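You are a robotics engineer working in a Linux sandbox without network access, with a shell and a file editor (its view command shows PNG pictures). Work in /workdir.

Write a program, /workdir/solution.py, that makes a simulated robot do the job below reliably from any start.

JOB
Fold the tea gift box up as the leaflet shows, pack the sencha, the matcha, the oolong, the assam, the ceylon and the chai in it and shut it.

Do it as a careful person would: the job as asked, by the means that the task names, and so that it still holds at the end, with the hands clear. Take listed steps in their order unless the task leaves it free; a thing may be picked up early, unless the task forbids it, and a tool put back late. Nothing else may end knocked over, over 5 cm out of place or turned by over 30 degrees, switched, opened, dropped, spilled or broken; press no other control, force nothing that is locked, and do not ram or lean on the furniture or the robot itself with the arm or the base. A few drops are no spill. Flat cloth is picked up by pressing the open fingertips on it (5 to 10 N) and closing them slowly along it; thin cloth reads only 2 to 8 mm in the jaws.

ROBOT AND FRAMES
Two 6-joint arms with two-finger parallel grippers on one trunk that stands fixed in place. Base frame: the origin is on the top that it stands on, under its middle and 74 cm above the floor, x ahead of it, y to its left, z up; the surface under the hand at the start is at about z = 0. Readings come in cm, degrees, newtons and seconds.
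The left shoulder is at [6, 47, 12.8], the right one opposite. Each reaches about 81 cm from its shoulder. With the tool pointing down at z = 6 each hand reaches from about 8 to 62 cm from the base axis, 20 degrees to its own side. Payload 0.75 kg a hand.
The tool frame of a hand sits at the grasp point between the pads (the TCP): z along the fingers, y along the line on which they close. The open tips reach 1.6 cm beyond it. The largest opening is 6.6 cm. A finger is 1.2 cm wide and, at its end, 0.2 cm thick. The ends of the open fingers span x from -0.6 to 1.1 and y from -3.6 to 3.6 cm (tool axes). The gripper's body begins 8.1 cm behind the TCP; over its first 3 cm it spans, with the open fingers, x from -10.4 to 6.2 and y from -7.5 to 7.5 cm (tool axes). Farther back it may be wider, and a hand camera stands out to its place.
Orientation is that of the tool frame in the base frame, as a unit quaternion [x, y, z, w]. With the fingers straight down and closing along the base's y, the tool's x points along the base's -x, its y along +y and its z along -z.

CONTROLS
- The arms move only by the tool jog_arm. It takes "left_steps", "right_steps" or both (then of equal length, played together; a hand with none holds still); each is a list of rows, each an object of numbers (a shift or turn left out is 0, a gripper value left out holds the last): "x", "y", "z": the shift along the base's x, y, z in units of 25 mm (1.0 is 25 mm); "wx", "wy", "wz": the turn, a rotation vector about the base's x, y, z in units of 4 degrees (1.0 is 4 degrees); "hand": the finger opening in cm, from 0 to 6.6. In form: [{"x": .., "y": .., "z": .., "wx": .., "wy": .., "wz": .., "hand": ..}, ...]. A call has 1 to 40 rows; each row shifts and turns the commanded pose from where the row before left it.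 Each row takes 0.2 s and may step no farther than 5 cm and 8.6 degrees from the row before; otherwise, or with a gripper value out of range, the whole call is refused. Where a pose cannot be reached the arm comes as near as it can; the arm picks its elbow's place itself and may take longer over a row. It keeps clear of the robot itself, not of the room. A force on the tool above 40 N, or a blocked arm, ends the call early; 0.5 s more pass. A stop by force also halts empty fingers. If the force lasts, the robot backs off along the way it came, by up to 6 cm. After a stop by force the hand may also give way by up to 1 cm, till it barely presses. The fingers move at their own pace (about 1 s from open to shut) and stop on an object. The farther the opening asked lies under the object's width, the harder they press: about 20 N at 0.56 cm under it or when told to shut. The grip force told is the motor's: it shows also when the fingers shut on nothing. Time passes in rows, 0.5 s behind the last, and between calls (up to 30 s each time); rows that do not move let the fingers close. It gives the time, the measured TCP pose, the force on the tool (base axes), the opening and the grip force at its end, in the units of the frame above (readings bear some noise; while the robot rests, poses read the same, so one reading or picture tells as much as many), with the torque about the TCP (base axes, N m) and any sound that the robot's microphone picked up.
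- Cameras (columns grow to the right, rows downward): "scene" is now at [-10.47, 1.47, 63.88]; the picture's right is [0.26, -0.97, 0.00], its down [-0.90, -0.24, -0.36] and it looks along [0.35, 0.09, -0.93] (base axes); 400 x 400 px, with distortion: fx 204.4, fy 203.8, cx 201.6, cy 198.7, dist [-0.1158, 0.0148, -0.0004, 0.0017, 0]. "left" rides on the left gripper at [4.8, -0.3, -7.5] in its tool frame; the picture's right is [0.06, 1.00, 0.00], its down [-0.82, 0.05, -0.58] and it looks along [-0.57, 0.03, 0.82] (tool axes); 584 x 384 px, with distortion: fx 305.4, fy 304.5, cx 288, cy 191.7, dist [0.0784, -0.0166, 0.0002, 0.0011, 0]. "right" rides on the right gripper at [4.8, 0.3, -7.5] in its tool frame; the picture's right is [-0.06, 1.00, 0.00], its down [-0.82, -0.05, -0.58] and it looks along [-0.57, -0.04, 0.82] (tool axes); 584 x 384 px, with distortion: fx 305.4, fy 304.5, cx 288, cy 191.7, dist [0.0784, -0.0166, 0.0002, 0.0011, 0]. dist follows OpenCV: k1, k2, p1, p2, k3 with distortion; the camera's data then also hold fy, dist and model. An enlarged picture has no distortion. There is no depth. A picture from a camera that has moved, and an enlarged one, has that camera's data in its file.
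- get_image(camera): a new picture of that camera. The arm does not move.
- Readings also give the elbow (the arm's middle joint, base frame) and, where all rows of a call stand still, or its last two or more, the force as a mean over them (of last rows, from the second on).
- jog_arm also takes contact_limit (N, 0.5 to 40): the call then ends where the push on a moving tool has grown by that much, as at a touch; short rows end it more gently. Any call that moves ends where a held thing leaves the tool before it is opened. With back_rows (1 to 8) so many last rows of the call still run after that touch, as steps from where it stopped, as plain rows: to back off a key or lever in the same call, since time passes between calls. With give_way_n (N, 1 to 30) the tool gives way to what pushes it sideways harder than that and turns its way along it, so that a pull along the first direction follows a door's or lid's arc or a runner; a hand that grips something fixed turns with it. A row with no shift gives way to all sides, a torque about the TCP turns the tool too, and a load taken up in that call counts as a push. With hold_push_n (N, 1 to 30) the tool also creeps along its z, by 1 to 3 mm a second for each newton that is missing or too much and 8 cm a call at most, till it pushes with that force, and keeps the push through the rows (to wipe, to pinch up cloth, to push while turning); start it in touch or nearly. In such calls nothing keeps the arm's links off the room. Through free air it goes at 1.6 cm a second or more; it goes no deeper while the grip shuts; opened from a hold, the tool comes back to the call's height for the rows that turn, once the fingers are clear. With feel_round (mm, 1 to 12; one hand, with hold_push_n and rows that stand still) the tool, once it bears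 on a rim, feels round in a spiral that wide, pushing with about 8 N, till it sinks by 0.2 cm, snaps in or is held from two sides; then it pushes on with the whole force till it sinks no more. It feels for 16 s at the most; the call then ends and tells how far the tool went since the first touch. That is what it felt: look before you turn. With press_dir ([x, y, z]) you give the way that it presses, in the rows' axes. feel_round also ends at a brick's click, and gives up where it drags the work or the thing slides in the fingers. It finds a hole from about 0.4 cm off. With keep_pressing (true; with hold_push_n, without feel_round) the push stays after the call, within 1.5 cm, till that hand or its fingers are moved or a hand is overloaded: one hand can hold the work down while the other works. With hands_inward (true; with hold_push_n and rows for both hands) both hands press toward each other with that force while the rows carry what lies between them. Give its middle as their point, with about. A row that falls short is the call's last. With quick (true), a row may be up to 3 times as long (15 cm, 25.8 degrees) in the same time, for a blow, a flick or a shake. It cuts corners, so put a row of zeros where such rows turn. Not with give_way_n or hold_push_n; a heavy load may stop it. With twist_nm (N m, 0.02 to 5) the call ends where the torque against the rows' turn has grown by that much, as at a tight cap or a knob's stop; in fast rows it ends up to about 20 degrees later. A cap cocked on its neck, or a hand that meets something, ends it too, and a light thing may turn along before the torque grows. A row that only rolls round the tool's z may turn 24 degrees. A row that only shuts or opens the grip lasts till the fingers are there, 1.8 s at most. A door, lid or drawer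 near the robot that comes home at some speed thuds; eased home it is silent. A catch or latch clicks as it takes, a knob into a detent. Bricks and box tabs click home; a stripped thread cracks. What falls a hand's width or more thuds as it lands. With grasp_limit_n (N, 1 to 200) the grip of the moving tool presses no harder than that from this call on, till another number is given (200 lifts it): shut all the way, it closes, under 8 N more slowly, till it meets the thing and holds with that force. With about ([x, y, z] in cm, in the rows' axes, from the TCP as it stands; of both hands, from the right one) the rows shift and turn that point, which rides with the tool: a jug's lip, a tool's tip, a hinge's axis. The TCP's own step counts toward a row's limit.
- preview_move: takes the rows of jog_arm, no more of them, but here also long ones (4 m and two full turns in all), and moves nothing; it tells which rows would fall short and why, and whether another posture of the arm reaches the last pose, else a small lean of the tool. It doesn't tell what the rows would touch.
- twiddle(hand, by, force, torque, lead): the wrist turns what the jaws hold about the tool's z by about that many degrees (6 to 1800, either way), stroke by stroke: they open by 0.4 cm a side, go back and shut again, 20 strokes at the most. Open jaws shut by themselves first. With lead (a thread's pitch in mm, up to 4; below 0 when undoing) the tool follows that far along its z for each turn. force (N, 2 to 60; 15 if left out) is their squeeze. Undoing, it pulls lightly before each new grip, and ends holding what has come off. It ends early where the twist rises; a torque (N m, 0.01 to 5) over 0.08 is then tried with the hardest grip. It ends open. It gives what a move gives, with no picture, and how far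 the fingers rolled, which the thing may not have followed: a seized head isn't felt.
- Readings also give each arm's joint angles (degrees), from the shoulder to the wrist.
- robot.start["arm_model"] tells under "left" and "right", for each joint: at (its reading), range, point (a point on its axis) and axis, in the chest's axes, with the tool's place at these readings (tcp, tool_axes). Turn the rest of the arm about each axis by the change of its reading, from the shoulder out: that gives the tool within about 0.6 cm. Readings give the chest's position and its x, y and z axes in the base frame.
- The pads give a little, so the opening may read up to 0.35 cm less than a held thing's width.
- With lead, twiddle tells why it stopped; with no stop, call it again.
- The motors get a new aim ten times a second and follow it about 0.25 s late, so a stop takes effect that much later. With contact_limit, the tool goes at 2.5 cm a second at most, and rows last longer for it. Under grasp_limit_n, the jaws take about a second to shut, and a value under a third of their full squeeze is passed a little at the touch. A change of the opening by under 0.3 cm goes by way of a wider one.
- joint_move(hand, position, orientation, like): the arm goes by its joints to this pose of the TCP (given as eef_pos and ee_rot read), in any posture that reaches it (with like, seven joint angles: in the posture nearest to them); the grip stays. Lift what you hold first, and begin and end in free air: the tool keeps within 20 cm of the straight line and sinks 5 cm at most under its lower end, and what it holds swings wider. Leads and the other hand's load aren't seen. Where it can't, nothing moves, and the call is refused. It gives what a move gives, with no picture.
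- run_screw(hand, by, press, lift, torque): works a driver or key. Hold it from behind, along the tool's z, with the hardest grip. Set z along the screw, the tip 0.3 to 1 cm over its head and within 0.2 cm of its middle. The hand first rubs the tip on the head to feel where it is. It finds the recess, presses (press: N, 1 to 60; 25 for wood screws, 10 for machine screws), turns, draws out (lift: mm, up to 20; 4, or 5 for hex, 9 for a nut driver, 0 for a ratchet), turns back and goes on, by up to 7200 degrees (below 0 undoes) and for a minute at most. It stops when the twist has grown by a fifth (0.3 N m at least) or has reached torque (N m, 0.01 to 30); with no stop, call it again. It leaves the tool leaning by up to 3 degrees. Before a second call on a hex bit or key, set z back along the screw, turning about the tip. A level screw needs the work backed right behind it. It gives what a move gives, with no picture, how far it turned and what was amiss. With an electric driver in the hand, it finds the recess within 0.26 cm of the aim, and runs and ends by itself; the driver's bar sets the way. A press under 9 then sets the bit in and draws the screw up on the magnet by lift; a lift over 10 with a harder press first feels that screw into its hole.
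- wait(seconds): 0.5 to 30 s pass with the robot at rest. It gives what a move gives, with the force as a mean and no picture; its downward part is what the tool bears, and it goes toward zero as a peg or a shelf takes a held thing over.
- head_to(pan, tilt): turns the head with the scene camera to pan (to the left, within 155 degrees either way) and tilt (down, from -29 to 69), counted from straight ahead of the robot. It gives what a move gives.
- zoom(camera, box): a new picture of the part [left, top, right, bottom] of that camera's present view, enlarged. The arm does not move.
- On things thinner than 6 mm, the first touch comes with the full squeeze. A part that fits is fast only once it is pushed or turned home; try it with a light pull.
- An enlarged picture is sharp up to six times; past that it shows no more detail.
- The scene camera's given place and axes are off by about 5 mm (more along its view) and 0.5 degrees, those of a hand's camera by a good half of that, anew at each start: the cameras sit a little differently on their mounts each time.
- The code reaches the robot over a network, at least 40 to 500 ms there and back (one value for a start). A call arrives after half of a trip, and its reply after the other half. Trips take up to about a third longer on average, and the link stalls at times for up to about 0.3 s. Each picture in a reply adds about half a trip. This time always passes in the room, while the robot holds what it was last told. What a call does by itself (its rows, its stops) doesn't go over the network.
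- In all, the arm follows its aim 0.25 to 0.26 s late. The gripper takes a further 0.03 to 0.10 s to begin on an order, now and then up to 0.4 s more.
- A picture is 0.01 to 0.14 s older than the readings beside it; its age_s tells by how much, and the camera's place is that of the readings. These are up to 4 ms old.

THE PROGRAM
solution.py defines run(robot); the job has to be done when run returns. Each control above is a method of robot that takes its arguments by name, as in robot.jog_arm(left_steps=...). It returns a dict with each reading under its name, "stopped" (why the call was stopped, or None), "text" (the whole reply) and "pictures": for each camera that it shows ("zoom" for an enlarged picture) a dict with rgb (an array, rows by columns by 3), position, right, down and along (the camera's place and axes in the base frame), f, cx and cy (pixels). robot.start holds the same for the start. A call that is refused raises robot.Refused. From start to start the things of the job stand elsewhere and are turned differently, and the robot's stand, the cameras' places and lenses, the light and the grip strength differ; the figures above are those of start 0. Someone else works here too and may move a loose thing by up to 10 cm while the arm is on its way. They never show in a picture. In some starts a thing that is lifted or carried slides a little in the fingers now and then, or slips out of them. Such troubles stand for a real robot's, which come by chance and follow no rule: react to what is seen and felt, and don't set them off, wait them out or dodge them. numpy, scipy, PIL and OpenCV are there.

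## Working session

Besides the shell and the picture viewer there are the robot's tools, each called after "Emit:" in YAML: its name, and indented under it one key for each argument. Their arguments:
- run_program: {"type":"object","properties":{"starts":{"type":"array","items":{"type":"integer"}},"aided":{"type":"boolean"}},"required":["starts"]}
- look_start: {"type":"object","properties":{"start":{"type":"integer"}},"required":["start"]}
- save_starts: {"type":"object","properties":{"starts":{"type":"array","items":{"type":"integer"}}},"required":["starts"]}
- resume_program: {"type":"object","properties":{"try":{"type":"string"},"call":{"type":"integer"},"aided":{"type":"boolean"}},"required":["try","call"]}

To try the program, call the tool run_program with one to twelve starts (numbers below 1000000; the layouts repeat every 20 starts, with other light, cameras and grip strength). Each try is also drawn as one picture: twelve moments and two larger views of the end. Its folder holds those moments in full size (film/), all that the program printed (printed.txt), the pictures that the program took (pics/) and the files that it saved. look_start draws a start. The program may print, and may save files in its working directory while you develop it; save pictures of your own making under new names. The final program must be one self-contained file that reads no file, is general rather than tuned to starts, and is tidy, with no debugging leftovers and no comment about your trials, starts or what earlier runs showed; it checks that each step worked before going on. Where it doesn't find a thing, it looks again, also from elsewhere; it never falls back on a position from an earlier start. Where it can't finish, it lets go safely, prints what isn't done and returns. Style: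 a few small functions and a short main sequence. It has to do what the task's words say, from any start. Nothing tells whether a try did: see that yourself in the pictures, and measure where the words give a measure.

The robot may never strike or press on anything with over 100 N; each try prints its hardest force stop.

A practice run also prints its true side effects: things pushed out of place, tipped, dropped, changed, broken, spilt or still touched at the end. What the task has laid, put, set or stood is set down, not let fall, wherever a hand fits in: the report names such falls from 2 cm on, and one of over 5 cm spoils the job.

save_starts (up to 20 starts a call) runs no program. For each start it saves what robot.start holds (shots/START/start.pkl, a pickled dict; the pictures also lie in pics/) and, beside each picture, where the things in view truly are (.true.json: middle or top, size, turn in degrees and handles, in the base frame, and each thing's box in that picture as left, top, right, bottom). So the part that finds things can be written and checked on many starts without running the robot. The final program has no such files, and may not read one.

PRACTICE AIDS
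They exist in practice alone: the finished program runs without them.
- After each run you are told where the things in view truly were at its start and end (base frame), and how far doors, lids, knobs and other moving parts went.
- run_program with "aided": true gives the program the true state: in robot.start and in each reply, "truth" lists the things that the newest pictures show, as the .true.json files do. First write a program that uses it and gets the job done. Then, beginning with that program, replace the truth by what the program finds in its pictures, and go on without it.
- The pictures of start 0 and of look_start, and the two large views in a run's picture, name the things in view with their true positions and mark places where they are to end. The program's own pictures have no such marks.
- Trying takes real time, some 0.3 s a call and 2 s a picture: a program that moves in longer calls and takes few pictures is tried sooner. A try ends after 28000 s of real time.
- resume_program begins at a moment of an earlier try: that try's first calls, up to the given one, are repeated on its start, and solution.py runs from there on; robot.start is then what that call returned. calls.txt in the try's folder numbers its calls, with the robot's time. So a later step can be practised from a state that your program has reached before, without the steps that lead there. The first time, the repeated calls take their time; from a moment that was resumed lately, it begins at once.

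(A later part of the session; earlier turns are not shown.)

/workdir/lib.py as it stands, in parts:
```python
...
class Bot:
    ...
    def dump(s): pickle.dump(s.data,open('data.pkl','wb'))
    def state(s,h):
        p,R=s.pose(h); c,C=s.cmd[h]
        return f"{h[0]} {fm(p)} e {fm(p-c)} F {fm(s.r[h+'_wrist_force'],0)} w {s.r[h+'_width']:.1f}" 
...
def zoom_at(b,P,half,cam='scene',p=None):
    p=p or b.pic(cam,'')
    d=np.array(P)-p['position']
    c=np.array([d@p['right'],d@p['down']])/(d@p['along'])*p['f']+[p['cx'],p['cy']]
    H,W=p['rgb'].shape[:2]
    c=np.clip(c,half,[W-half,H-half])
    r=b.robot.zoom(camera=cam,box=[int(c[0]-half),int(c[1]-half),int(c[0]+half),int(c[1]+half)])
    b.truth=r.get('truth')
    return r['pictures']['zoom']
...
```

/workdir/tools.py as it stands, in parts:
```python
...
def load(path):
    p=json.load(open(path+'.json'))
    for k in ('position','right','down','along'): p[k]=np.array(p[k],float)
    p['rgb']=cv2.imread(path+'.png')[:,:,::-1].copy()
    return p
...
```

```bash
cd /workdir && cat > an3.py <<'EOF'
import json,glob,pickle,numpy as np,collections
acc=collections.defaultdict(list)
def add(things):
    bx=[t for t in things if t['name']=='tea gift box']
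    if not bx: return
    c=np.array(bx[0]['centre']); a=np.radians(bx[0]['yaw']+90); R=np.array([[np.cos(a),np.sin(a),0],[-np.sin(a),np.cos(a),0],[0,0,1]])
    for t in things:
        if 'pivot' in t:
            v=np.r_[R@(t['pivot']-c),R@(t['centre']-c)]
            acc[t['name']].append(tuple(np.round(v,3)))
for f in glob.glob('shots/*/pics/*.true.json'): add(json.load(open(f))['things'])
for f in glob.glob('runs/008*/data.pkl'):
    for d in pickle.load(open(f,'rb'))[1:]: add(d['r'].get('truth') or [])
for k,v in sorted(acc.items()):
    v=np.array(list(set(v))); print(k[13:],len(v),v.mean(0).round(2)[[0,1,3,4]])
EOF
python3 an3.py
cat > vis.py <<'EOF'
# ---------------------------------------------------------------- the box

CARD = 0.3


def mirrored(half):
    """The whole outline of a panel from its left half."""
    return half + [(x, -y) for x, y in half[::-1]]


def box_panels():
    """name: (parent, point on the crease, its axis, outline in the flat blank).

    Box axes: x toward the lid, y to the left. The outline's closing edge is the crease."""
    fore, aft = (0, 1, 0), (0, -1, 0)
    panels = {
        "floor": (None, (0, 0), fore, mirrored([(-6.65, 8.15), (6.65, 8.15)])),
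        "front": ("floor", (-6.65, 0), fore, mirrored([(-6.65, 8.15), (-11.15, 8.15)])),
        "rim": ("front", (-11.15, 0), fore, mirrored([(-11.15, 7.75), (-11.8, 7.75)])),
        "inner": ("rim", (-11.8, 0), fore, mirrored(
            [(-11.8, 7.75), (-15.95, 7.45), (-15.95, 6.15), (-16.25, 5.95), (-16.25, 2.8), (-15.95, 2.6)])),
        "back": ("floor", (6.65, 0), aft, mirrored([(6.65, 8.0), (11.15, 8.0)])),
        "lid": ("back", (11.15, 0), aft, mirrored([(11.15, 7.7), (23.35, 7.7)])),
        "flap": ("lid", (23.35, 0), aft, mirrored([(23.35, 7.1), (26.95, 6.0)])),
    }
    pairs = {
        "side": ("floor", (0, 8.15), None, [(-6.3, 8.15), (-6.3, 12.5), (6.3, 12.5), (6.3, 8.15)]),
        "front ear": ("side", (-6.3, 0), fore,
                      [(-6.3, 8.35), (-12.05, 8.35), (-12.05, 11.3), (-10.1, 12.35), (-6.3, 12.35)]),
        "back ear": ("side", (6.3, 0), aft, [(6.3, 8.35), (11.45, 8.35), (11.45, 11.35), (9.6, 12.35), (6.3, 12.35)]),
        "wing": ("lid", (0, 7.7), None, [(11.65, 7.7), (11.85, 8.5), (12.4, 9.25), (13.3, 10.0), (14.5, 10.7),
                                         (15.8, 11.3), (21.15, 11.3), (22.6, 7.7)]),
    }
    for hand, s in SIDE.items():
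        for name, (parent, (x, y), axis, outline) in pairs.items():
            parent = f"{hand} side" if parent == "side" else parent
            panels[f"{hand} {name}"] = (parent, (x, s * y), axis or (s, 0, 0), [(u, s * v) for u, v in outline])
    return panels


PANELS = box_panels()
NAMES = list(PANELS)
SLOTS = [[(-6.1, s * 2.6), (-6.1, s * 6.15), (-5.65, s * 6.15), (-5.65, s * 2.6)] for s in (1, -1)]


def panel_frames(state):
    """Where each panel is: 4x4 maps from the flat blank to the table."""
    frames = {}
    for name, (parent, point, axis, _) in PANELS.items():
        if parent is None:
            frames[name] = pose([state["x"], state["y"], 0], turn(UP, state["yaw"]))
        else:
            frames[name] = frames[parent] @ turn_about([*point, CARD / 2], axis, state[name])
    return frames


def inside(outline, xy):
    """Which of the points lie in the polygon."""
    a = np.array(outline, float)
    b = np.roll(a, -1, 0)
    x, y = xy[:, :1], xy[:, 1:2]
    cross = a[:, 0] + (y - a[:, 1]) * (b[:, 0] - a[:, 0]) / (b[:, 1] - a[:, 1] + 1e-12)
    return (((a[:, 1] > y) != (b[:, 1] > y)) & (x < cross)).sum(1) % 2 == 1


def cut_edges(gap=0.35):
    """Points along the cut edges of the blank: their panel, place and outward direction."""
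    found = []
    rings = [(name, PANELS[name][3]) for name in NAMES] + [("floor", slot) for slot in SLOTS]
    for name, ring in rings:
        for a, b in zip(np.array(ring), np.roll(ring, -1, 0)):
            count = max(1, int(np.linalg.norm(b - a) / gap))
            found += [(NAMES.index(name), a + (b - a) * (k + 0.5) / count, s * unit([b[1] - a[1], a[0] - b[0]]))
                      for k in range(count) for s in (1, -1)]
    panel, point, out = map(np.array, zip(*found))

    def on_card(xy):
        return np.any([inside(PANELS[n][3], xy) for n in NAMES], 0) & ~np.any([inside(s, xy) for s in SLOTS], 0)

    keep = on_card(point - 0.05 * out) & ~on_card(point + 0.05 * out)
    return panel[keep], point[keep], out[keep]


EDGE_PANEL, EDGE_POINT, EDGE_OUT = cut_edges()

# ---------------------------------------------------------------- seeing


class View:
    """A picture with its camera; `place` maps the camera's axes to the table."""

    def __init__(self, picture, shift=np.eye(4)):
        self.rgb = picture["rgb"]
        axes = Rotation.from_matrix(np.column_stack([picture[k] for k in ("right", "down", "along")])).as_matrix()
        self.place = shift @ pose(picture["position"], axes)
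        self.lens = np.array([[picture["f"], 0, picture["cx"]], [0, picture.get("fy", picture["f"]), picture["cy"]],
                              [0, 0, 1]], float)
        self.dist = np.array(picture.get("dist", np.zeros(5)), float)
        grey = cv2.GaussianBlur(self.rgb.astype(np.float32) @ np.float32([0.2, 0.35, 0.45]), (0, 0), 0.7)
        self.light = grey / np.percentile(grey, 95)
        dark = cv2.morphologyEx((self.light < 0.2).astype(np.uint8), cv2.MORPH_OPEN, np.ones((9, 9), np.uint8))
        self.clear = cv2.erode(1 - dark, np.ones((7, 7), np.uint8), borderValue=0).astype(np.float32)

    def pixels(self, points, place=None):
        p = carry(np.linalg.inv(self.place if place is None else place), points)
        xy = np.clip(p[..., :2] / np.maximum(p[..., 2:], 0.1), -1.6, 1.6)
        x, y, r2 = xy[..., 0], xy[..., 1], (xy ** 2).sum(-1)
        k1, k2, p1, p2, k3 = self.dist
        scale = 1 + r2 * (k1 + r2 * (k2 + r2 * k3))
        bent = np.stack([x * scale + 2 * p1 * x * y + p2 * (r2 + 2 * x * x),
                         y * scale + p1 * (r2 + 2 * y * y) + 2 * p2 * x * y], -1)
        return bent * np.diag(self.lens)[:2] + self.lens[:2, 2]

    def on_plane(self, pixels, height):
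        xy = cv2.undistortPoints(np.array(pixels, float).reshape(-1, 1, 2), self.lens, self.dist)[:, 0]
        rays = np.column_stack([xy, np.ones(len(xy))]) @ self.place[:3, :3].T
        return self.place[:3, 3] + rays * (height - self.place[2, 3]) / rays[:, 2:]


def sample(image, pixels):
    return map_coordinates(image, [pixels[..., 1], pixels[..., 0]], order=1, cval=0.0)


def visible_edges(state, eye):
    """The cut edges that the box doesn't hide from the eye: their numbers, and which face shows."""
    frames = panel_frames(state)
    stack = np.array([frames[n] for n in NAMES])
    eyes = np.array([carry(np.linalg.inv(f), eye) for f in stack])
    level = np.where(eyes[EDGE_PANEL, 2] > CARD / 2, CARD, 0.0)
    flat = np.column_stack([EDGE_POINT, level])
    points = np.einsum("nij,nj->ni", stack[EDGE_PANEL, :3, :3], flat) + stack[EDGE_PANEL, :3, 3]
    seen = np.abs(eyes[EDGE_PANEL, 2] - level) > 0.08 * np.linalg.norm(points - eye, axis=1)
    for k, name in enumerate(NAMES):
        local = carry(np.linalg.inv(stack[k]), points)
        for face in (0, CARD):
            share = (face - local[:, 2]) / (eyes[k, 2] - local[:, 2] + 1e-9)
            hit = local + share[:, None] * (eyes[k] - local)
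            seen &= ~((share > 0.004) & (share < 1) & (EDGE_PANEL != k) & inside(PANELS[name][3], hit))
    return np.flatnonzero(seen), level[seen]


def edge_pixels(view, state, place, which, level):
    """Where these edge points show in the view, and the outward direction there."""
    frames = panel_frames(state)
    stack = np.array([frames[n] for n in NAMES])[EDGE_PANEL[which]]
    along = EDGE_OUT[which] @ [[0, 1], [-1, 0]]
    flat = np.stack([np.column_stack([EDGE_POINT[which] + 0.1 * d, level]) for d in (0, along, EDGE_OUT[which])])
    at, on, out = view.pixels(np.einsum("nij,knj->kni", stack[:, :3, :3], flat) + stack[:, :3, 3], place)
    normal = (on - at) @ [[0, 1], [-1, 0]]
    normal /= np.linalg.norm(normal, axis=1, keepdims=True) + 1e-9
    return at, normal * np.sign(((out - at) * normal).sum(1, keepdims=True))


def edge_strength(view, at, normal, reach):
    """How sharply the picture turns darker outward, pixel by pixel along each normal."""
    steps = np.arange(-reach - 1, reach + 2)
    path = at[:, None] + steps[None, :, None] * normal[:, None]
    light, clear = sample(view.light, path), sample(view.clear, path)
    drop = (light[:, :-2] - light[:, 2:]) / (light[:, :-2] + light[:, 2:] + 0.25)
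    return drop * (clear[:, 1:-1] > 0.99), clear[:, reach + 1] > 0.99


def fit_box(view, state, loose, spread=None, pivot=None):
    """Lays the box's cut edges on the picture.

    `loose` tells how far each named value of the state may be off, `spread` (6x6) how far the camera may be
    shifted and turned (cm, degrees) about `pivot`. Gives the state, the camera's correction, the share of the
    edges that were found, and the values' covariance."""
    keys = list(loose)
    pivot = view.place[:3, 3] if pivot is None else pivot
    root = block_diag(np.linalg.cholesky(np.eye(6) * 1e-8 if spread is None else spread), *loose.values())

    def unpack(z):
        v = root @ z
        return {**state, **{k: state[k] + d for k, d in zip(keys, v[6:])}}, nudge(v[:6], pivot)

    def linearised(z):
        now, shift = unpack(z)
        edges = visible_edges(now, (shift @ view.place)[:3, 3])
        at, normal = edge_pixels(view, now, shift @ view.place, *edges)
        near = (np.abs(at - view.lens[:2, 2]) < np.array(view.light.shape[::-1]) / 2 + 60).all(1) | (len(view.dist) == 0)
        slopes = []
        for step in np.eye(len(z)) * 0.01:
            now, shift = unpack(z + step)
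            slopes.append(((edge_pixels(view, now, shift @ view.place, *edges)[0] - at) * normal).sum(1) / 0.01)
        return at[near], normal[near], np.array(slopes).T[near]

    def search(z, scale):
        at, normal, slopes = linearised(z)
        reach = int(np.clip(2.5 * scale * np.percentile(np.linalg.norm(slopes, axis=1), 80), 4, 60))
        drop = np.clip(edge_strength(view, at, normal, reach)[0], 0, 0.12)
        drop = gaussian_filter1d(maximum_filter1d(drop, 1 + 2 * (reach // 12), axis=1), 0.7 + reach / 20, axis=1)
        tries = np.random.default_rng(0).normal(size=(4000, len(z))) * scale
        offsets = np.clip(np.rint(tries @ slopes.T).astype(int), -reach, reach) + reach
        score = drop[np.arange(len(at)), offsets].sum(1) - 0.05 * ((z + tries) ** 2).sum(1)
        return z + tries[np.argsort(-score)[:4]]

    def polish(z):
        for reach in (12, 8, 5, 3, 3):
            at, normal, slopes = linearised(z)
            drop, clear = edge_strength(view, at, normal, reach)
            steps = np.arange(-reach, reach + 1)
            best = np.clip((np.minimum(drop, 0.1 + 0.2 * drop) * (1 - 0.4 * np.abs(steps) / reach)).argmax(1), 1, 2 * reach - 1)
            a, b, c = (drop[np.arange(len(at)), best + k] for k in (-1, 0, 1))
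            off = steps[best] + np.clip((a - c) / (2 * (a - 2 * b + c) - 1e-9), -1, 1)
            move = np.zeros(len(z))
            for _ in range(6):
                weight = (b > 0.025) / (1 + ((off - slopes @ move) / max(0.8, reach / 4)) ** 2) ** 2 / 4
                info = slopes.T @ (slopes * weight[:, None]) + np.eye(len(z))
                move = np.linalg.solve(info, slopes.T @ (weight * off) - z)
            z = z + move
        found = (b > 0.025) & (np.abs(off - slopes @ move) < 1.2)
        return found.sum() - 0.3 * (clear & ~found).sum() - z @ z / 2, z, found.sum(), clear.sum(), info

    zero = np.zeros(len(root))
    starts = [zero] + [search(z, 0.3)[0] for z in search(zero, 1.0)]
    _, z, found, shown, info = max(map(polish, starts), key=lambda result: result[0])
    return (*unpack(z), (found, shown), root @ np.linalg.inv(info) @ root.T)
EOF
cat > base.py <<'EOF'
import cv2
import numpy as np
from scipy.linalg import block_diag
from scipy.ndimage import gaussian_filter1d, map_coordinates, maximum_filter1d
from scipy.spatial.transform import Rotation

SIDE = {"left": 1, "right": -1}
UP = np.array([0.0, 0.0, 1.0])

# ---------------------------------------------------------------- geometry


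def unit(v):
    return np.asarray(v, float) / np.linalg.norm(v)


def turn(axis, degrees):
    return cv2.Rodrigues(unit(axis) * np.radians(degrees))[0]


def pose(position, axes=np.eye(3)):
    frame = np.eye(4)
    frame[:3, :3], frame[:3, 3] = axes, position
    return frame


def turn_about(point, axis, degrees):
    axes = turn(axis, degrees)
    return pose(point - axes @ point, axes)


def carry(frame, points):
    return np.asarray(points, float) @ frame[:3, :3].T + frame[:3, 3]


def nudge(six, pivot):
    """A shift (cm) and a turn (rotation vector, degrees) about the pivot."""
    axes = cv2.Rodrigues(np.radians(six[3:]))[0]
    return pose(six[:3] + pivot - axes @ pivot, axes)


def between(start, end):
    """The shift and turn that take one pose to another."""
    return np.r_[end[:3, 3] - start[:3, 3], Rotation.from_matrix(end[:3, :3] @ start[:3, :3].T).as_rotvec(degrees=True)]


EOF
cat > dbg.py <<'EOF'
def draw(view,state,shift=np.eye(4),col=(255,0,0),im=None,k=1):
    if im is None: im=cv2.resize((255*(view.rgb/255.)**.7).astype(np.uint8),None,fx=k,fy=k,interpolation=cv2.INTER_CUBIC)
    place=shift@view.place
    at,n=edge_pixels(view,state,place,*visible_edges(state,place[:3,3]))
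    for p in at: cv2.circle(im,tuple(np.rint((p+.5)*k-.5).astype(int)),1 if k>1 else 0,col,-1)
    return im
def true_state(truth,state=None):
    s=dict(state or {n:0. for n in NAMES[1:]})
    M={'front wall':'front','wall top':'rim','inner wall':'inner','back wall':'back','lid flap':'flap','left lid wing':'left wing','right lid wing':'right wing'}
    for t in truth or []:
        if t['name']=='tea gift box': s.update(x=t['centre'][0],y=t['centre'][1],yaw=t['yaw']+90)
        elif 'now' in t: n=t['name'][13:]; s[M.get(n,n)]=t['now']
    return s
EOF
cat > an4.py <<'EOF'
exec(open('base.py').read()+open('vis.py').read()+open('dbg.py').read())
import pickle,time
np.set_printoptions(precision=2,suppress=True,linewidth=200)
out=[]
for run in ('008_start10','008_start26'):
    D=pickle.load(open(f'runs/{run}/data.pkl','rb')); st=true_state(D[0]['truth']); ims=[]
    pics=[d for d in D[1:] if d['pic'] is not None]
    for k,d in enumerate(pics):
        h=('left','right')[k%2]; v=View(d['pic']); tcp=np.array(d['r'][h+'_eef_pos'])
        t=time.time()
        s,shift,q,cov=fit_box(v,st,{},np.diag([.6,.6,.6,3,3,3])**2,tcp)
        e=between(pose(tcp),shift@pose(tcp))
        out.append((run,h,d['r'],d['pic'],shift,cov,q))
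        if h=='left' or 1: print(h[0],e,np.sqrt(np.diag(cov))[:3],q,'%.1fs'%(time.time()-t))
        ims.append(draw(v,st,shift,im=draw(v,st,col=(0,0,255))))
    if run=='008_start10': cv2.imwrite('/tmp/m0.png',np.vstack([np.hstack(ims[i:i+3]) for i in (0,6)])[:,:,::-1])
pickle.dump(out,open('cal.pkl','wb'))
EOF
python3 an4.py | awk '{a[NR]=$0} END{for(i=1;i<=NR;i+=2)print a[i]; for(i=2;i<=NR;i+=2)print a[i]}'
```

```text
back wall 16 [6.65 0.   8.92 0.  ]
front wall 2 [-6.61  0.01 -8.92  0.01]
left back ear 17 [ 6.3  10.48  8.85 10.41]
left front ear 7 [-6.33 10.46 -9.19 10.4 ]
left lid wing 20 [17.35  7.69 17.6   9.37]
left side 13 [-2.000e-02  8.160e+00 -1.000e-02  1.042e+01]
lid 18 [ 1.115e+01 -1.000e-02  1.733e+01 -1.000e-02]
lid flap 13 [ 2.345e+01 -1.000e-02  2.527e+01 -1.000e-02]
right back ear 8 [  6.28 -10.49   8.81 -10.42]
right front ear 2 [ -6.3  -10.5   -9.17 -10.37]
right lid wing 8 [17.29 -7.77 17.54 -9.46]
right side 7 [ -0.03  -8.16  -0.03 -10.39]
wall top 2 [-1.112e+01  1.000e-02 -1.152e+01 -0.000e+00]
l [-0.56 -0.77 -0.56 -1.74 -0.67 -0.67] [0.17 0.09 0.19] (np.int64(167), np.int64(189)) 0.4s
l [-0.21 -0.79 -0.33 -1.51 -0.87 -0.14] [0.16 0.04 0.11] (np.int64(161), np.int64(190)) 0.4s
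l [ 0.11 -0.7  -0.04 -0.79 -1.76  0.96] [0.21 0.02 0.16] (np.int64(202), np.int64(222)) 0.4s
l [ 0.14 -0.97 -0.02 -1.19 -0.48 -0.1 ] [0.04 0.03 0.06] (np.int64(255), np.int64(274)) 0.4s
l [ 0.07 -0.89 -0.06 -1.56 -0.4  -0.11] [0.06 0.06 0.08] (np.int64(156), np.int64(160)) 0.4s
l [-0.36 -0.85 -0.2  -1.1  -0.85  0.04] [0.08 0.03 0.12] (np.int64(128), np.int64(167)) 0.3s
l [-0.46 -0.34 -0.52 -1.4   1.5  -0.82] [0.22 0.09 0.22] (np.int64(174), np.int64(181)) 0.4s
l [-0.08 -0.63 -0.23 -1.73  0.35 -0.39] [0.1  0.09 0.15] (np.int64(143), np.int64(146)) 0.3s
l [-0.18 -0.78 -0.33 -1.48 -0.83 -0.11] [0.15 0.03 0.1 ] (np.int64(156), np.int64(184)) 0.4s
l [-0.21 -0.78 -0.31 -1.43 -0.84 -0.12] [0.16 0.03 0.11] (np.int64(144), np.int64(161)) 0.4s
l [-0.19 -0.79 -0.29 -1.41 -0.83 -0.11] [0.17 0.04 0.13] (np.int64(131), np.int64(146)) 0.4s
l [-0.01 -0.81 -0.23 -1.43 -0.14 -0.14] [0.15 0.04 0.14] (np.int64(132), np.int64(150)) 0.3s
l [-0.01 -0.12 -0.29  2.09 -3.4  -1.81] [0.17 0.08 0.18] (np.int64(165), np.int64(185)) 0.4s
l [-0.23 -0.15 -0.17  1.56 -2.11 -2.82] [0.16 0.03 0.12] (np.int64(158), np.int64(187)) 0.3s
l [-0.61 -0.25 -0.48  1.63 -1.62 -3.17] [0.18 0.04 0.14] (np.int64(186), np.int64(219)) 0.4s
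l [-0.14 -0.02 -0.25  1.95 -1.81 -3.14] [0.04 0.02 0.05] (np.int64(294), np.int64(298)) 0.5s
l [-0.16  0.07 -0.44  1.89 -1.71 -2.81] [0.05 0.04 0.09] (np.int64(197), np.int64(222)) 0.4s
l [-0.33 -0.13 -0.06  3.12 -2.9  -2.42] [0.08 0.03 0.13] (np.int64(150), np.int64(181)) 0.4s
l [ 0.28 -0.67  0.12  0.47 -3.43 -2.24] [0.23 0.09 0.13] (np.int64(172), np.int64(190)) 0.4s
l [ 0.26  0.26  0.03  0.32 -0.81 -1.98] [0.13 0.1  0.16] (np.int64(120), np.int64(133)) 0.4s
l [-0.23 -0.08 -0.02  0.86 -1.28 -2.87] [0.14 0.02 0.11] (np.int64(170), np.int64(186)) 0.4s
l [-0.17 -0.07 -0.13  0.84 -1.5  -2.89] [0.14 0.03 0.11] (np.int64(150), np.int64(164)) 0.4s
l [-0.16 -0.04 -0.13  0.5  -1.46 -2.9 ] [0.14 0.03 0.13] (np.int64(130), np.int64(150)) 0.4s
l [-0.11 -0.06 -0.11  0.37 -1.53 -2.9 ] [0.15 0.03 0.15] (np.int64(113), np.int64(143)) 0.4s
r [ 0.1   0.13 -0.31 -1.86 -1.78 -2.07] [0.17 0.06 0.18] (np.int64(174), np.int64(193)) 0.4s
r [-0.1   0.11 -0.28 -1.8  -0.44 -1.3 ] [0.17 0.02 0.11] (np.int64(163), np.int64(190)) 0.4s
r [-0.39  0.5  -0.03 -0.24  1.32  0.01] [0.13 0.03 0.1 ] (np.int64(250), np.int64(254)) 0.4s
r [ 0.21 -0.15 -0.46 -0.24  1.42 -0.3 ] [0.08 0.13 0.1 ] (np.int64(80), np.int64(90)) 0.3s
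r [ 0.11 -0.17 -0.14 -1.3   0.   -0.17] [0.13 0.31 0.41] (np.int64(37), np.int64(54)) 0.3s
r [-0.21  0.19  0.02 -2.74 -1.2  -1.9 ] [0.14 0.04 0.13] (np.int64(126), np.int64(167)) 0.4s
r [ 0.44  0.23 -0.08 -0.1  -2.79 -2.09] [0.19 0.07 0.12] (np.int64(189), np.int64(201)) 0.3s
r [ 0.28  0.01 -0.25 -2.36  0.2  -1.9 ] [0.1  0.07 0.14] (np.int64(122), np.int64(125)) 0.4s
r [-0.05  0.09 -0.27 -1.78 -0.44 -1.31] [0.16 0.02 0.11] (np.int64(157), np.int64(179)) 0.3s
r [-0.09  0.09 -0.26 -1.8  -0.43 -1.3 ] [0.16 0.02 0.11] (np.int64(155), np.int64(172)) 0.3s
r [-0.12  0.09 -0.22 -1.91 -0.36 -1.31] [0.16 0.02 0.11] (np.int64(153), np.int64(170)) 0.3s
r [ 0.08  0.09 -0.2  -1.89  0.27 -1.2 ] [0.16 0.02 0.14] (np.int64(136), np.int64(155)) 0.4s
r [-0.31  0.17 -0.07 -0.89 -0.94 -1.69] [0.16 0.08 0.19] (np.int64(185), np.int64(205)) 0.3s
r [-0.26  0.16  0.   -0.75  0.15 -1.15] [0.16 0.04 0.12] (np.int64(173), np.int64(199)) 0.4s
r [-0.41  0.32  0.01 -0.02  1.19 -0.3 ] [0.16 0.02 0.13] (np.int64(187), np.int64(222)) 0.4s
r [ 0.18  0.    0.12  0.41  1.55 -0.51] [0.09 0.23 0.14] (np.int64(104), np.int64(115)) 0.3s
r [ 0.15  0.08  0.09 -0.84  1.2  -0.42] [0.07 0.16 0.17] (np.int64(80), np.int64(83)) 0.3s
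r [-0.43  0.21  0.1  -1.84 -1.3  -1.45] [0.1  0.05 0.15] (np.int64(108), np.int64(160)) 0.4s
r [-0.02  0.18 -0.02  0.2  -1.74 -1.76] [0.17 0.09 0.12] (np.int64(188), np.int64(199)) 0.4s
r [ 0.07  0.17  0.15 -1.09  0.72 -1.57] [0.11 0.09 0.16] (np.int64(113), np.int64(114)) 0.4s
r [-0.19  0.13  0.06 -0.88 -0.08 -1.28] [0.16 0.04 0.11] (np.int64(145), np.int64(165)) 0.4s
r [-0.23  0.15  0.11 -0.92 -0.05 -1.32] [0.16 0.04 0.11] (np.int64(144), np.int64(168)) 0.4s
r [-0.19  0.14  0.04 -0.88 -0.07 -1.28] [0.17 0.04 0.13] (np.int64(125), np.int64(145)) 0.4s
r [-0.11  0.13  0.13 -0.92  0.45 -1.24] [0.15 0.04 0.15] (np.int64(127), np.int64(136)) 0.4s
```

View /tmp/m0.png

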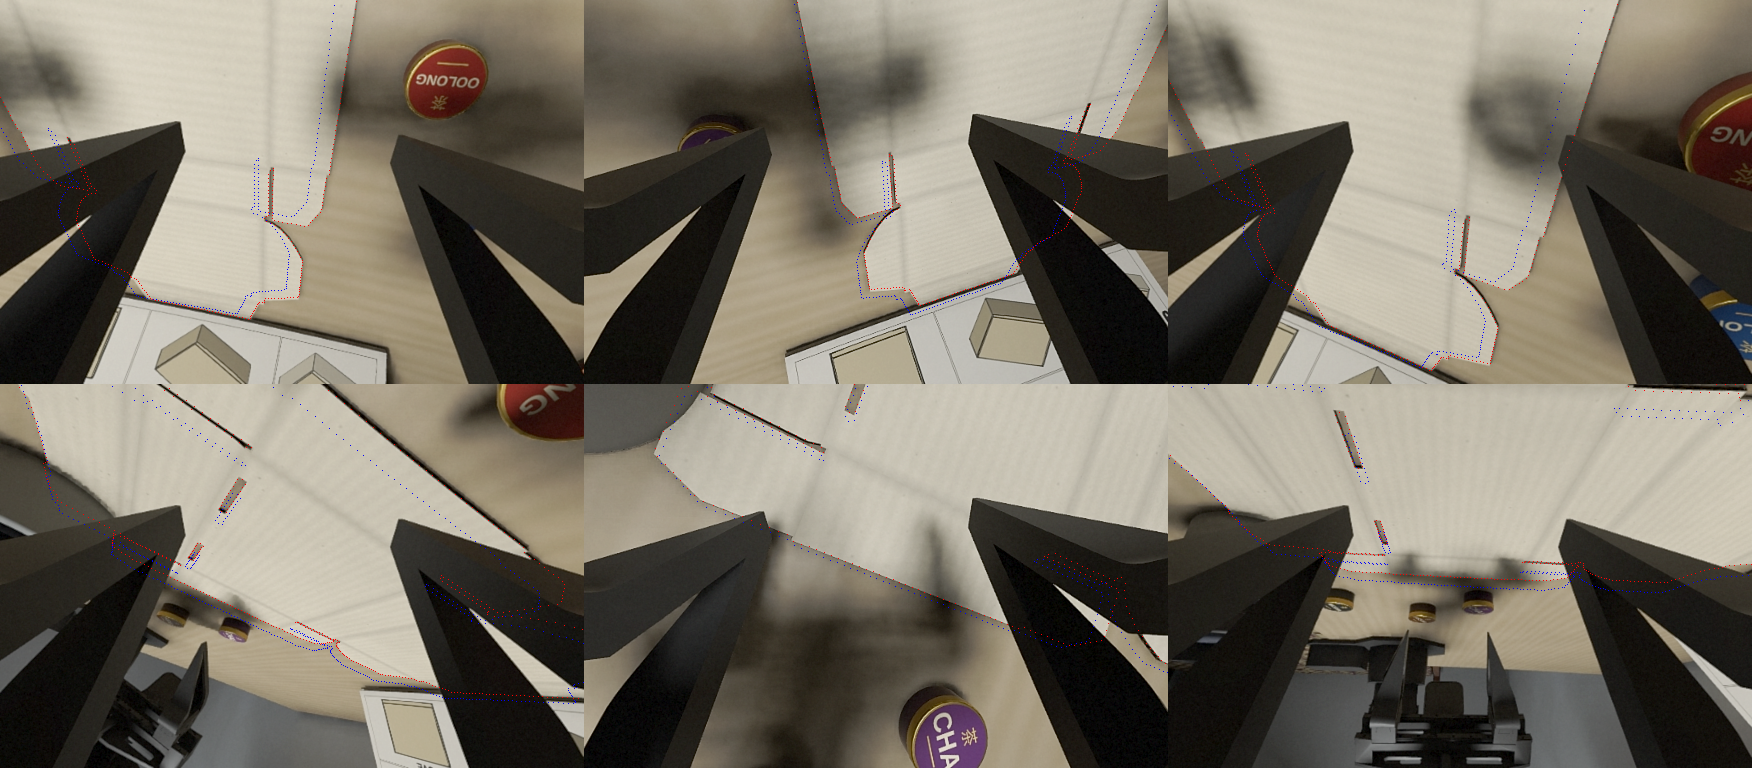

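```bash
cd /workdir && cat > an5.py <<'EOF'
exec(open('base.py').read()+open('vis.py').read()+open('dbg.py').read())
import pickle,tools
np.set_printoptions(precision=2,suppress=True,linewidth=200)
# rectified mosaics from fitted views
st={**{n:0. for n in NAMES[1:]},'x':16.6,'y':12.4,'yaw':-2.}
ims=[]
for f in ('010','011'):
    v=View(tools.load(f'runs/002_start0/pics/{f}_zoom'))
    s,shift,q,cov=fit_box(v,st,{},np.diag([.5,.5,.7,.5,.5,.5])**2)
    print(q,between(v.place,shift@v.place))
    S=60; xr=(-17,28); yr=(0,13)
    X,Y=np.meshgrid(np.arange(*xr,1/S),np.arange(yr[1],yr[0],-1/S))
    F=panel_frames(st)['floor']
    acc=0
    for sg in (1,-1):
        uv=v.pixels(carry(F,np.stack([X,sg*Y,0*X+.3],-1)),shift@v.place).astype(np.float32)
        im=cv2.remap(v.rgb,uv[...,0],uv[...,1],cv2.INTER_CUBIC)
        for p in EDGE_POINT[EDGE_POINT[:,1]>0]: cv2.circle(im,(int(round((p[0]-xr[0])*S)),int(round((yr[1]-p[1])*S))),1,(255,0,0),-1)
        ims.append(im)
cv2.imwrite('/tmp/m0.png',np.vstack([ims[2][:,:1400],ims[0][:450,1300:]])[:,:,::-1])
# finger crops
P=pickle.load(open('shots/0/start.pkl','rb'))['pictures']['right']['rgb']
im=cv2.resize((255*(P[90:384,:]/255.)**.5).astype(np.uint8),None,fx=2,fy=2,interpolation=cv2.INTER_CUBIC)
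cv2.imwrite('/tmp/m1.png',im[:,:,::-1])
for i in range(0,8):
    d=pickle.load(open(f'shots/{i}/start.pkl','rb'))
    for h in SIDE:
        v=View(d['pictures'][h]); T=pose(d[h+'_eef_pos'],Rotation.from_quat(d[h+'_ee_rot']).as_matrix())
        M=np.linalg.inv(T)@v.place
        print(i,h[0],M[:3,3],Rotation.from_matrix(M[:3,:3]).as_euler('zyx',degrees=True),v.lens[0,0],v.lens[:2,2],end=' | ')
    print()
EOF
python3 an5.py
```

```text
(np.int64(495), np.int64(540)) [ 0.32  0.13 -0.2   0.05 -0.18 -0.26]
(np.int64(322), np.int64(335)) [ 0.26  0.17 -0.23  0.02 -0.26 -0.2 ]
0 l [ 4.72 -0.33 -7.57] [ 85.8  -34.91  -2.51] 305.4 [288.  191.7] | 0 r [ 4.69  0.32 -7.54] [ 94.19 -34.91   2.4 ] 305.4 [288.  191.7] | 
1 l [ 4.69 -0.38 -7.59] [ 85.86 -35.02  -2.42] 305.4 [288.  191.7] | 1 r [ 4.67  0.31 -7.53] [ 94.17 -35.09   2.42] 305.4 [288.  191.7] | 
2 l [ 4.66 -0.27 -7.59] [ 85.92 -35.01  -2.27] 305.4 [288.  191.7] | 2 r [ 4.73  0.36 -7.54] [ 94.35 -34.91   2.57] 305.4 [288.  191.7] | 
3 l [ 4.7  -0.35 -7.6 ] [ 85.89 -35.02  -2.4 ] 305.4 [288.  191.7] | 3 r [ 4.69  0.36 -7.57] [ 94.24 -35.03   2.38] 305.4 [288.  191.7] | 
4 l [ 4.76 -0.35 -7.6 ] [ 85.98 -35.    -2.29] 305.4 [288.  191.7] | 4 r [ 4.67  0.26 -7.55] [ 94.24 -34.99   2.49] 305.4 [288.  191.7] | 
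5 l [ 4.81 -0.25 -7.58] [ 85.76 -35.09  -2.55] 305.4 [288.  191.7] | 5 r [ 4.82  0.22 -7.55] [ 94.2  -35.06   2.35] 305.4 [288.  191.7] | 
6 l [ 4.7  -0.31 -7.6 ] [ 85.81 -34.98  -2.32] 305.4 [288.  191.7] | 6 r [ 4.69  0.34 -7.57] [ 94.25 -34.92   2.46] 305.4 [288.  191.7] | 
7 l [ 4.64 -0.28 -7.63] [ 85.78 -35.01  -2.32] 305.4 [288.  191.7] | 7 r [ 4.76  0.38 -7.55] [ 94.16 -35.09   2.42] 305.4 [288.  191.7] | 
```

View /tmp/m0.png

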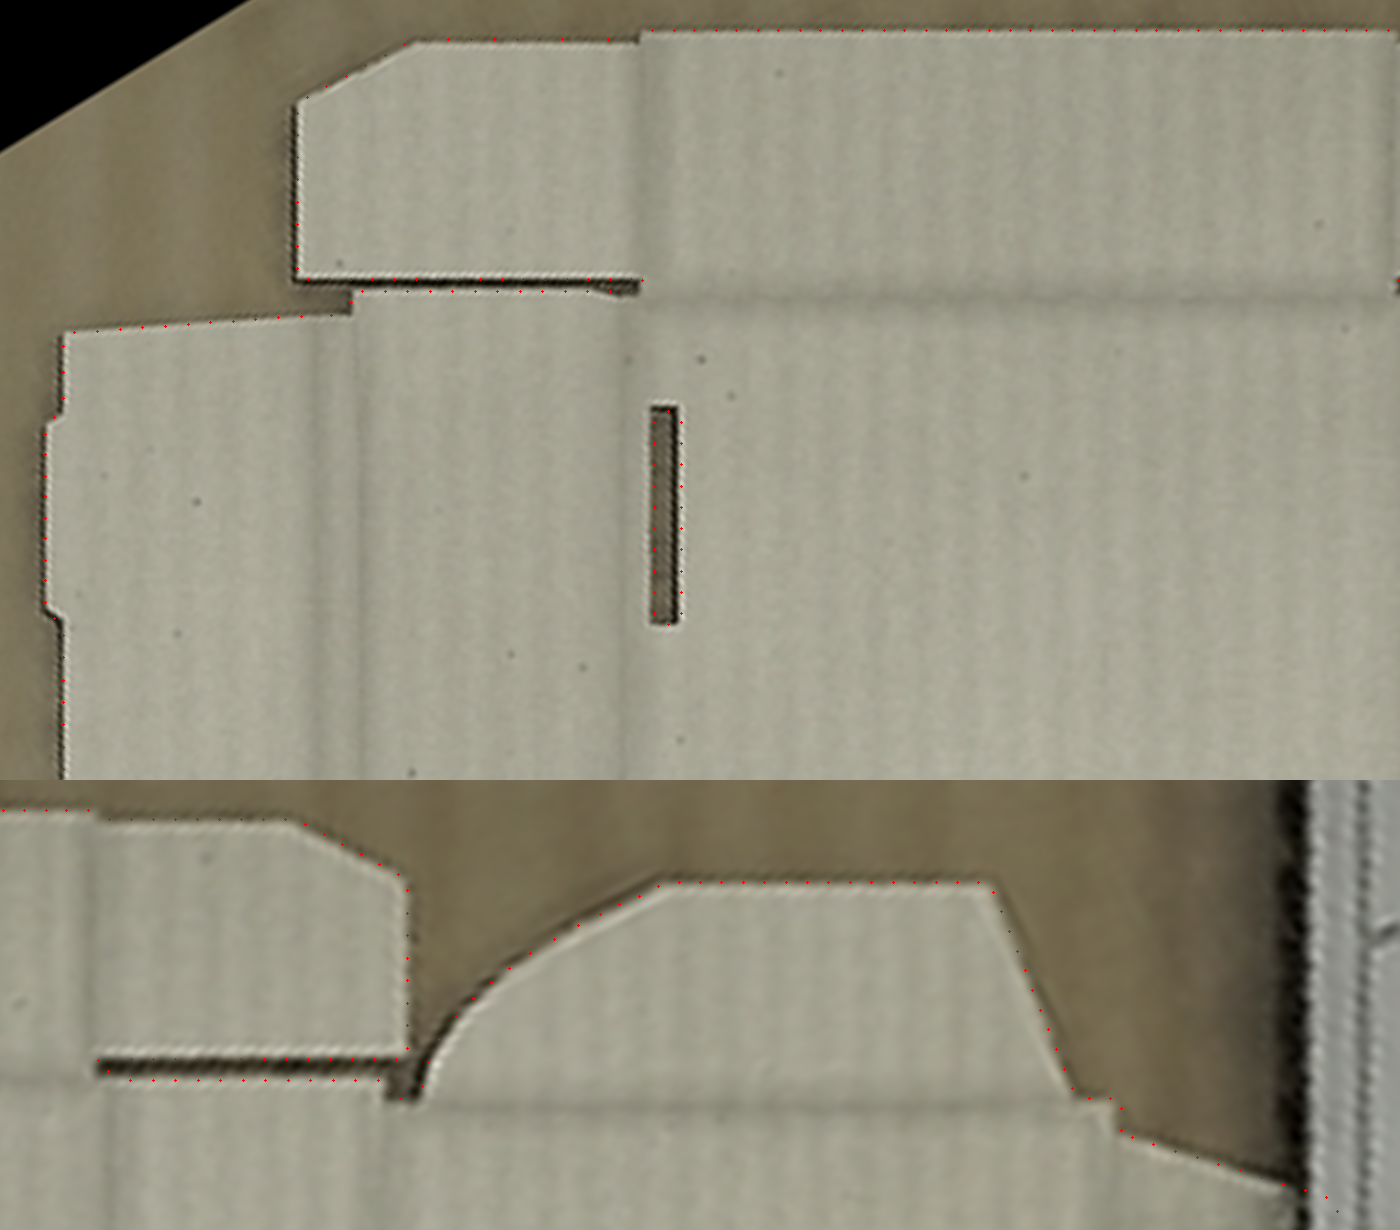

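View /tmp/m1.png

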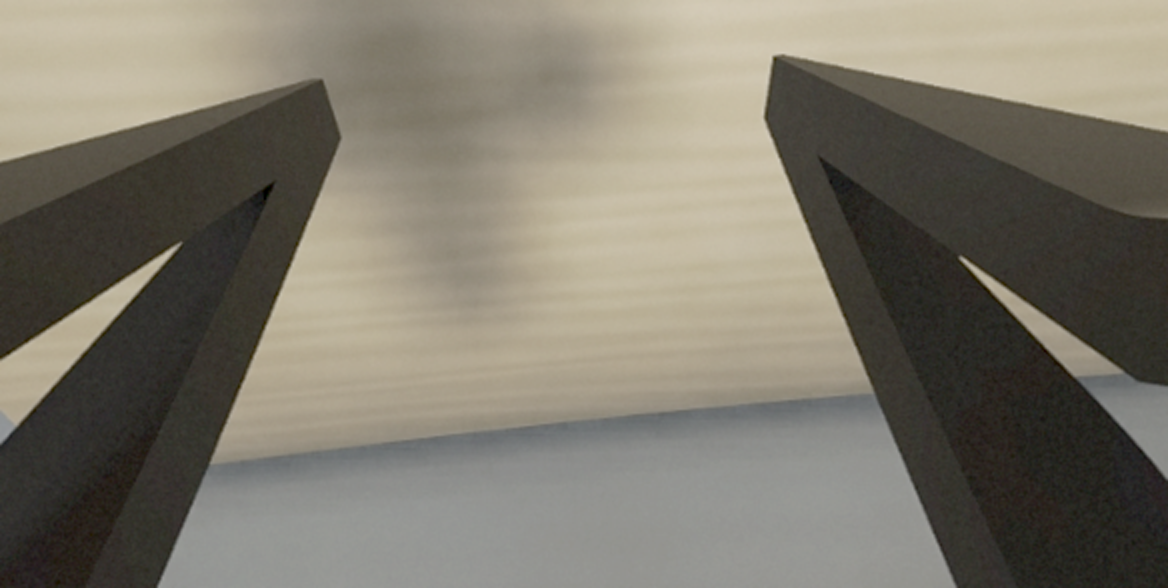

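```bash
cd /workdir && cat > an6.py <<'EOF'
exec(open('base.py').read()+open('vis.py').read()+open('dbg.py').read())
import pickle
from scipy.optimize import least_squares
np.set_printoptions(precision=3,suppress=True,linewidth=200)
items=[]
def tool(d,h): return pose(d[h+'_eef_pos'],Rotation.from_quat(d[h+'_ee_rot']).as_matrix())
Ms={h:[] for h in SIDE}
for run,h,r,pic,shift,cov,q in pickle.load(open('cal.pkl','rb')):
    v=View(pic); Ms[h].append(np.linalg.inv(tool(r,h))@v.place)
    if r[h+'_width']<6 or len(Ms[h])%12==1: items.append((run+h,h,v,r[h+'_width']))
M={}
for h in SIDE:
    a=np.array(Ms[h]); print(h,a[:12,:3,3].mean(0),a[:12,:3,3].std(0),a[12:,:3,3].mean(0),a[:,:3,:3].mean(0).T.ravel())
    M[h]=pose(a[:,:3,3].mean(0),Rotation.from_matrix(a[:,:3,:3]).mean().as_matrix())
for i in range(20):
    d=pickle.load(open(f'shots/{i}/start.pkl','rb'))
    for h in SIDE: items.append((f'{i}{h}',h,View(d['pictures'][h]),d[h+'_width']))
groups=sorted({i[0] for i in items}); G=len(groups)
def lines(p,w):
    A=np.array([p[0],p[1],p[2]]);B=np.array([p[3],p[1],p[2]+p[4]]);C=np.array([p[5],p[6],-2.5]);A2=A+[0,p[7],0];D=np.array([p[8],p[9],-1.5])
    L=[]
    for s in (1,-1):
        f=lambda X:(X+[0,w/2,0])*[1,s,1]
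        for U,V,n in ((A,B,8),(B,C,12),(D,A2,12)):
            t=np.linspace(.15,.85,n)[:,None]; L.append((f(U+(V-U)*t),np.tile(f(V)-f(U),(n,1)),np.full(n,s)))
    return [np.concatenate(x) for x in zip(*L)]
def proj(p,c,h,v,w):
    P,T,s=lines(p,w); place=nudge(c,M[h][:3,3])@M[h]
    at=v.pixels(P,place); t=v.pixels(P+.01*T,place)-at; n=t@[[0,1],[-1,0]]*s[:,None]; return at,n/np.linalg.norm(n,axis=1,keepdims=True)
p=np.array([.8,0,1.6,-.4,0,-1.,.1,.15,1.5,1.2]); C=np.zeros((G,6))
for reach in (25,12,5,3):
    obs=[]
    for g,h,v,w in items:
        at,n=proj(p,C[groups.index(g)],h,v,w)
        st=np.arange(-reach-1,reach+2); L=sample(v.light,at[:,None]+st[None,:,None]*n[:,None])
        d=(L[:,2:]-L[:,:-2])*(L[:,:-2]<.45); b=np.clip(d.argmax(1),1,2*reach-1); a_,b_,c_=(d[np.arange(len(d)),b+k] for k in(-1,0,1))
        off=b-reach+np.clip((a_-c_)/(2*(a_-2*b_+c_)-1e-9),-1,1); obs.append((at+off[:,None]*n,n,b_>.06))
    def res(p,c,k):
        g,h,v,w=items[k]; e,n,ok=obs[k]; return ((proj(p,c,h,v,w)[0]-e)*n).sum(1)*ok
    from scipy.sparse import lil_matrix
    N=64; S=lil_matrix((len(items)*N+6*G,10+6*G)); S[:len(items)*N,:10]=1
    for k,it in enumerate(items): j=groups.index(it[0]); S[k*N:(k+1)*N,10+6*j:16+6*j]=1
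    for j in range(6*G): S[len(items)*N+j,10+j]=1
    f=lambda x:np.r_[np.concatenate([res(x[:10],x[10:].reshape(G,6)[groups.index(it[0])],k) for k,it in enumerate(items)]),(x[10:].reshape(G,6)/[.2,.2,.2,.3,.3,.3]).ravel()*.7]
    r=least_squares(f,np.r_[p,C.ravel()],jac_sparsity=S,loss='soft_l1',f_scale=1.,max_nfev=30,x_scale='jac')
    p=r.x[:10]; C=r.x[10:].reshape(G,6); print(reach,p,np.median(np.abs(r.fun)),C.std(0),C.mean(0))
for j,g in enumerate(groups):
    if g.startswith('008'): print(g,C[j])
pickle.dump((p,M,dict(zip(groups,C))),open('finger.pkl','wb'))
EOF
time python3 an6.py
```

```text
left [ 4.812 -0.264 -7.597] [0.021 0.032 0.017] [ 4.765 -0.351 -7.562] [ 0.06   0.998 -0.001 -0.817  0.049 -0.574 -0.573  0.035  0.819]
right [ 4.813  0.25  -7.576] [0.033 0.033 0.02 ] [ 4.706  0.255 -7.566] [-0.06   0.998 -0.001 -0.817 -0.05  -0.575 -0.574 -0.034  0.818]
25 [ 0.853 -0.     1.642 -0.14  -0.108 -1.51   0.375  0.183  1.496  1.478] 0.16193001004776408 [0.215 0.162 0.315 0.225 0.189 0.202] [-0.012  0.026  0.071  0.017 -0.005 -0.029]
12 [ 0.876 -0.005  1.55  -0.103  0.029 -1.592  0.408  0.198  1.486  1.514] 0.10350984641761318 [0.232 0.161 0.308 0.245 0.14  0.177] [-0.006  0.034  0.035  0.043 -0.001 -0.008]
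5 [ 0.873 -0.005  1.542 -0.101  0.024 -1.597  0.413  0.215  1.487  1.509] 0.12462447188330911 [0.231 0.162 0.309 0.224 0.131 0.185] [-0.004  0.038  0.031  0.058 -0.002  0.014]
3 [ 0.876 -0.005  1.547 -0.102  0.025 -1.599  0.412  0.205  1.488  1.507] 0.1413490532519402 [0.232 0.165 0.308 0.174 0.133 0.203] [-0.004  0.033  0.033  0.036 -0.002 -0.002]
008_start10left [-0.131 -0.004  0.364  0.003  0.085 -0.196]
008_start10right [-0.073  0.161 -0.164 -0.004 -0.287  0.157]
008_start26left [ 0.146 -0.203 -0.126 -0.202  0.091 -0.358]
008_start26right [ 0.223  0.169 -0.31   0.025  0.009 -0.131]/workdir/an6.py:29: RuntimeWarning: invalid value encountered in divide
  at=v.pixels(P,place); t=v.pixels(P+.01*T,place)-at; n=t@[[0,1],[-1,0]]*s[:,None]; return at,n/np.linalg.norm(n,axis=1,keepdims=True)

real	0m34.565s
user	0m34.280s
sys	0m0.310s
```

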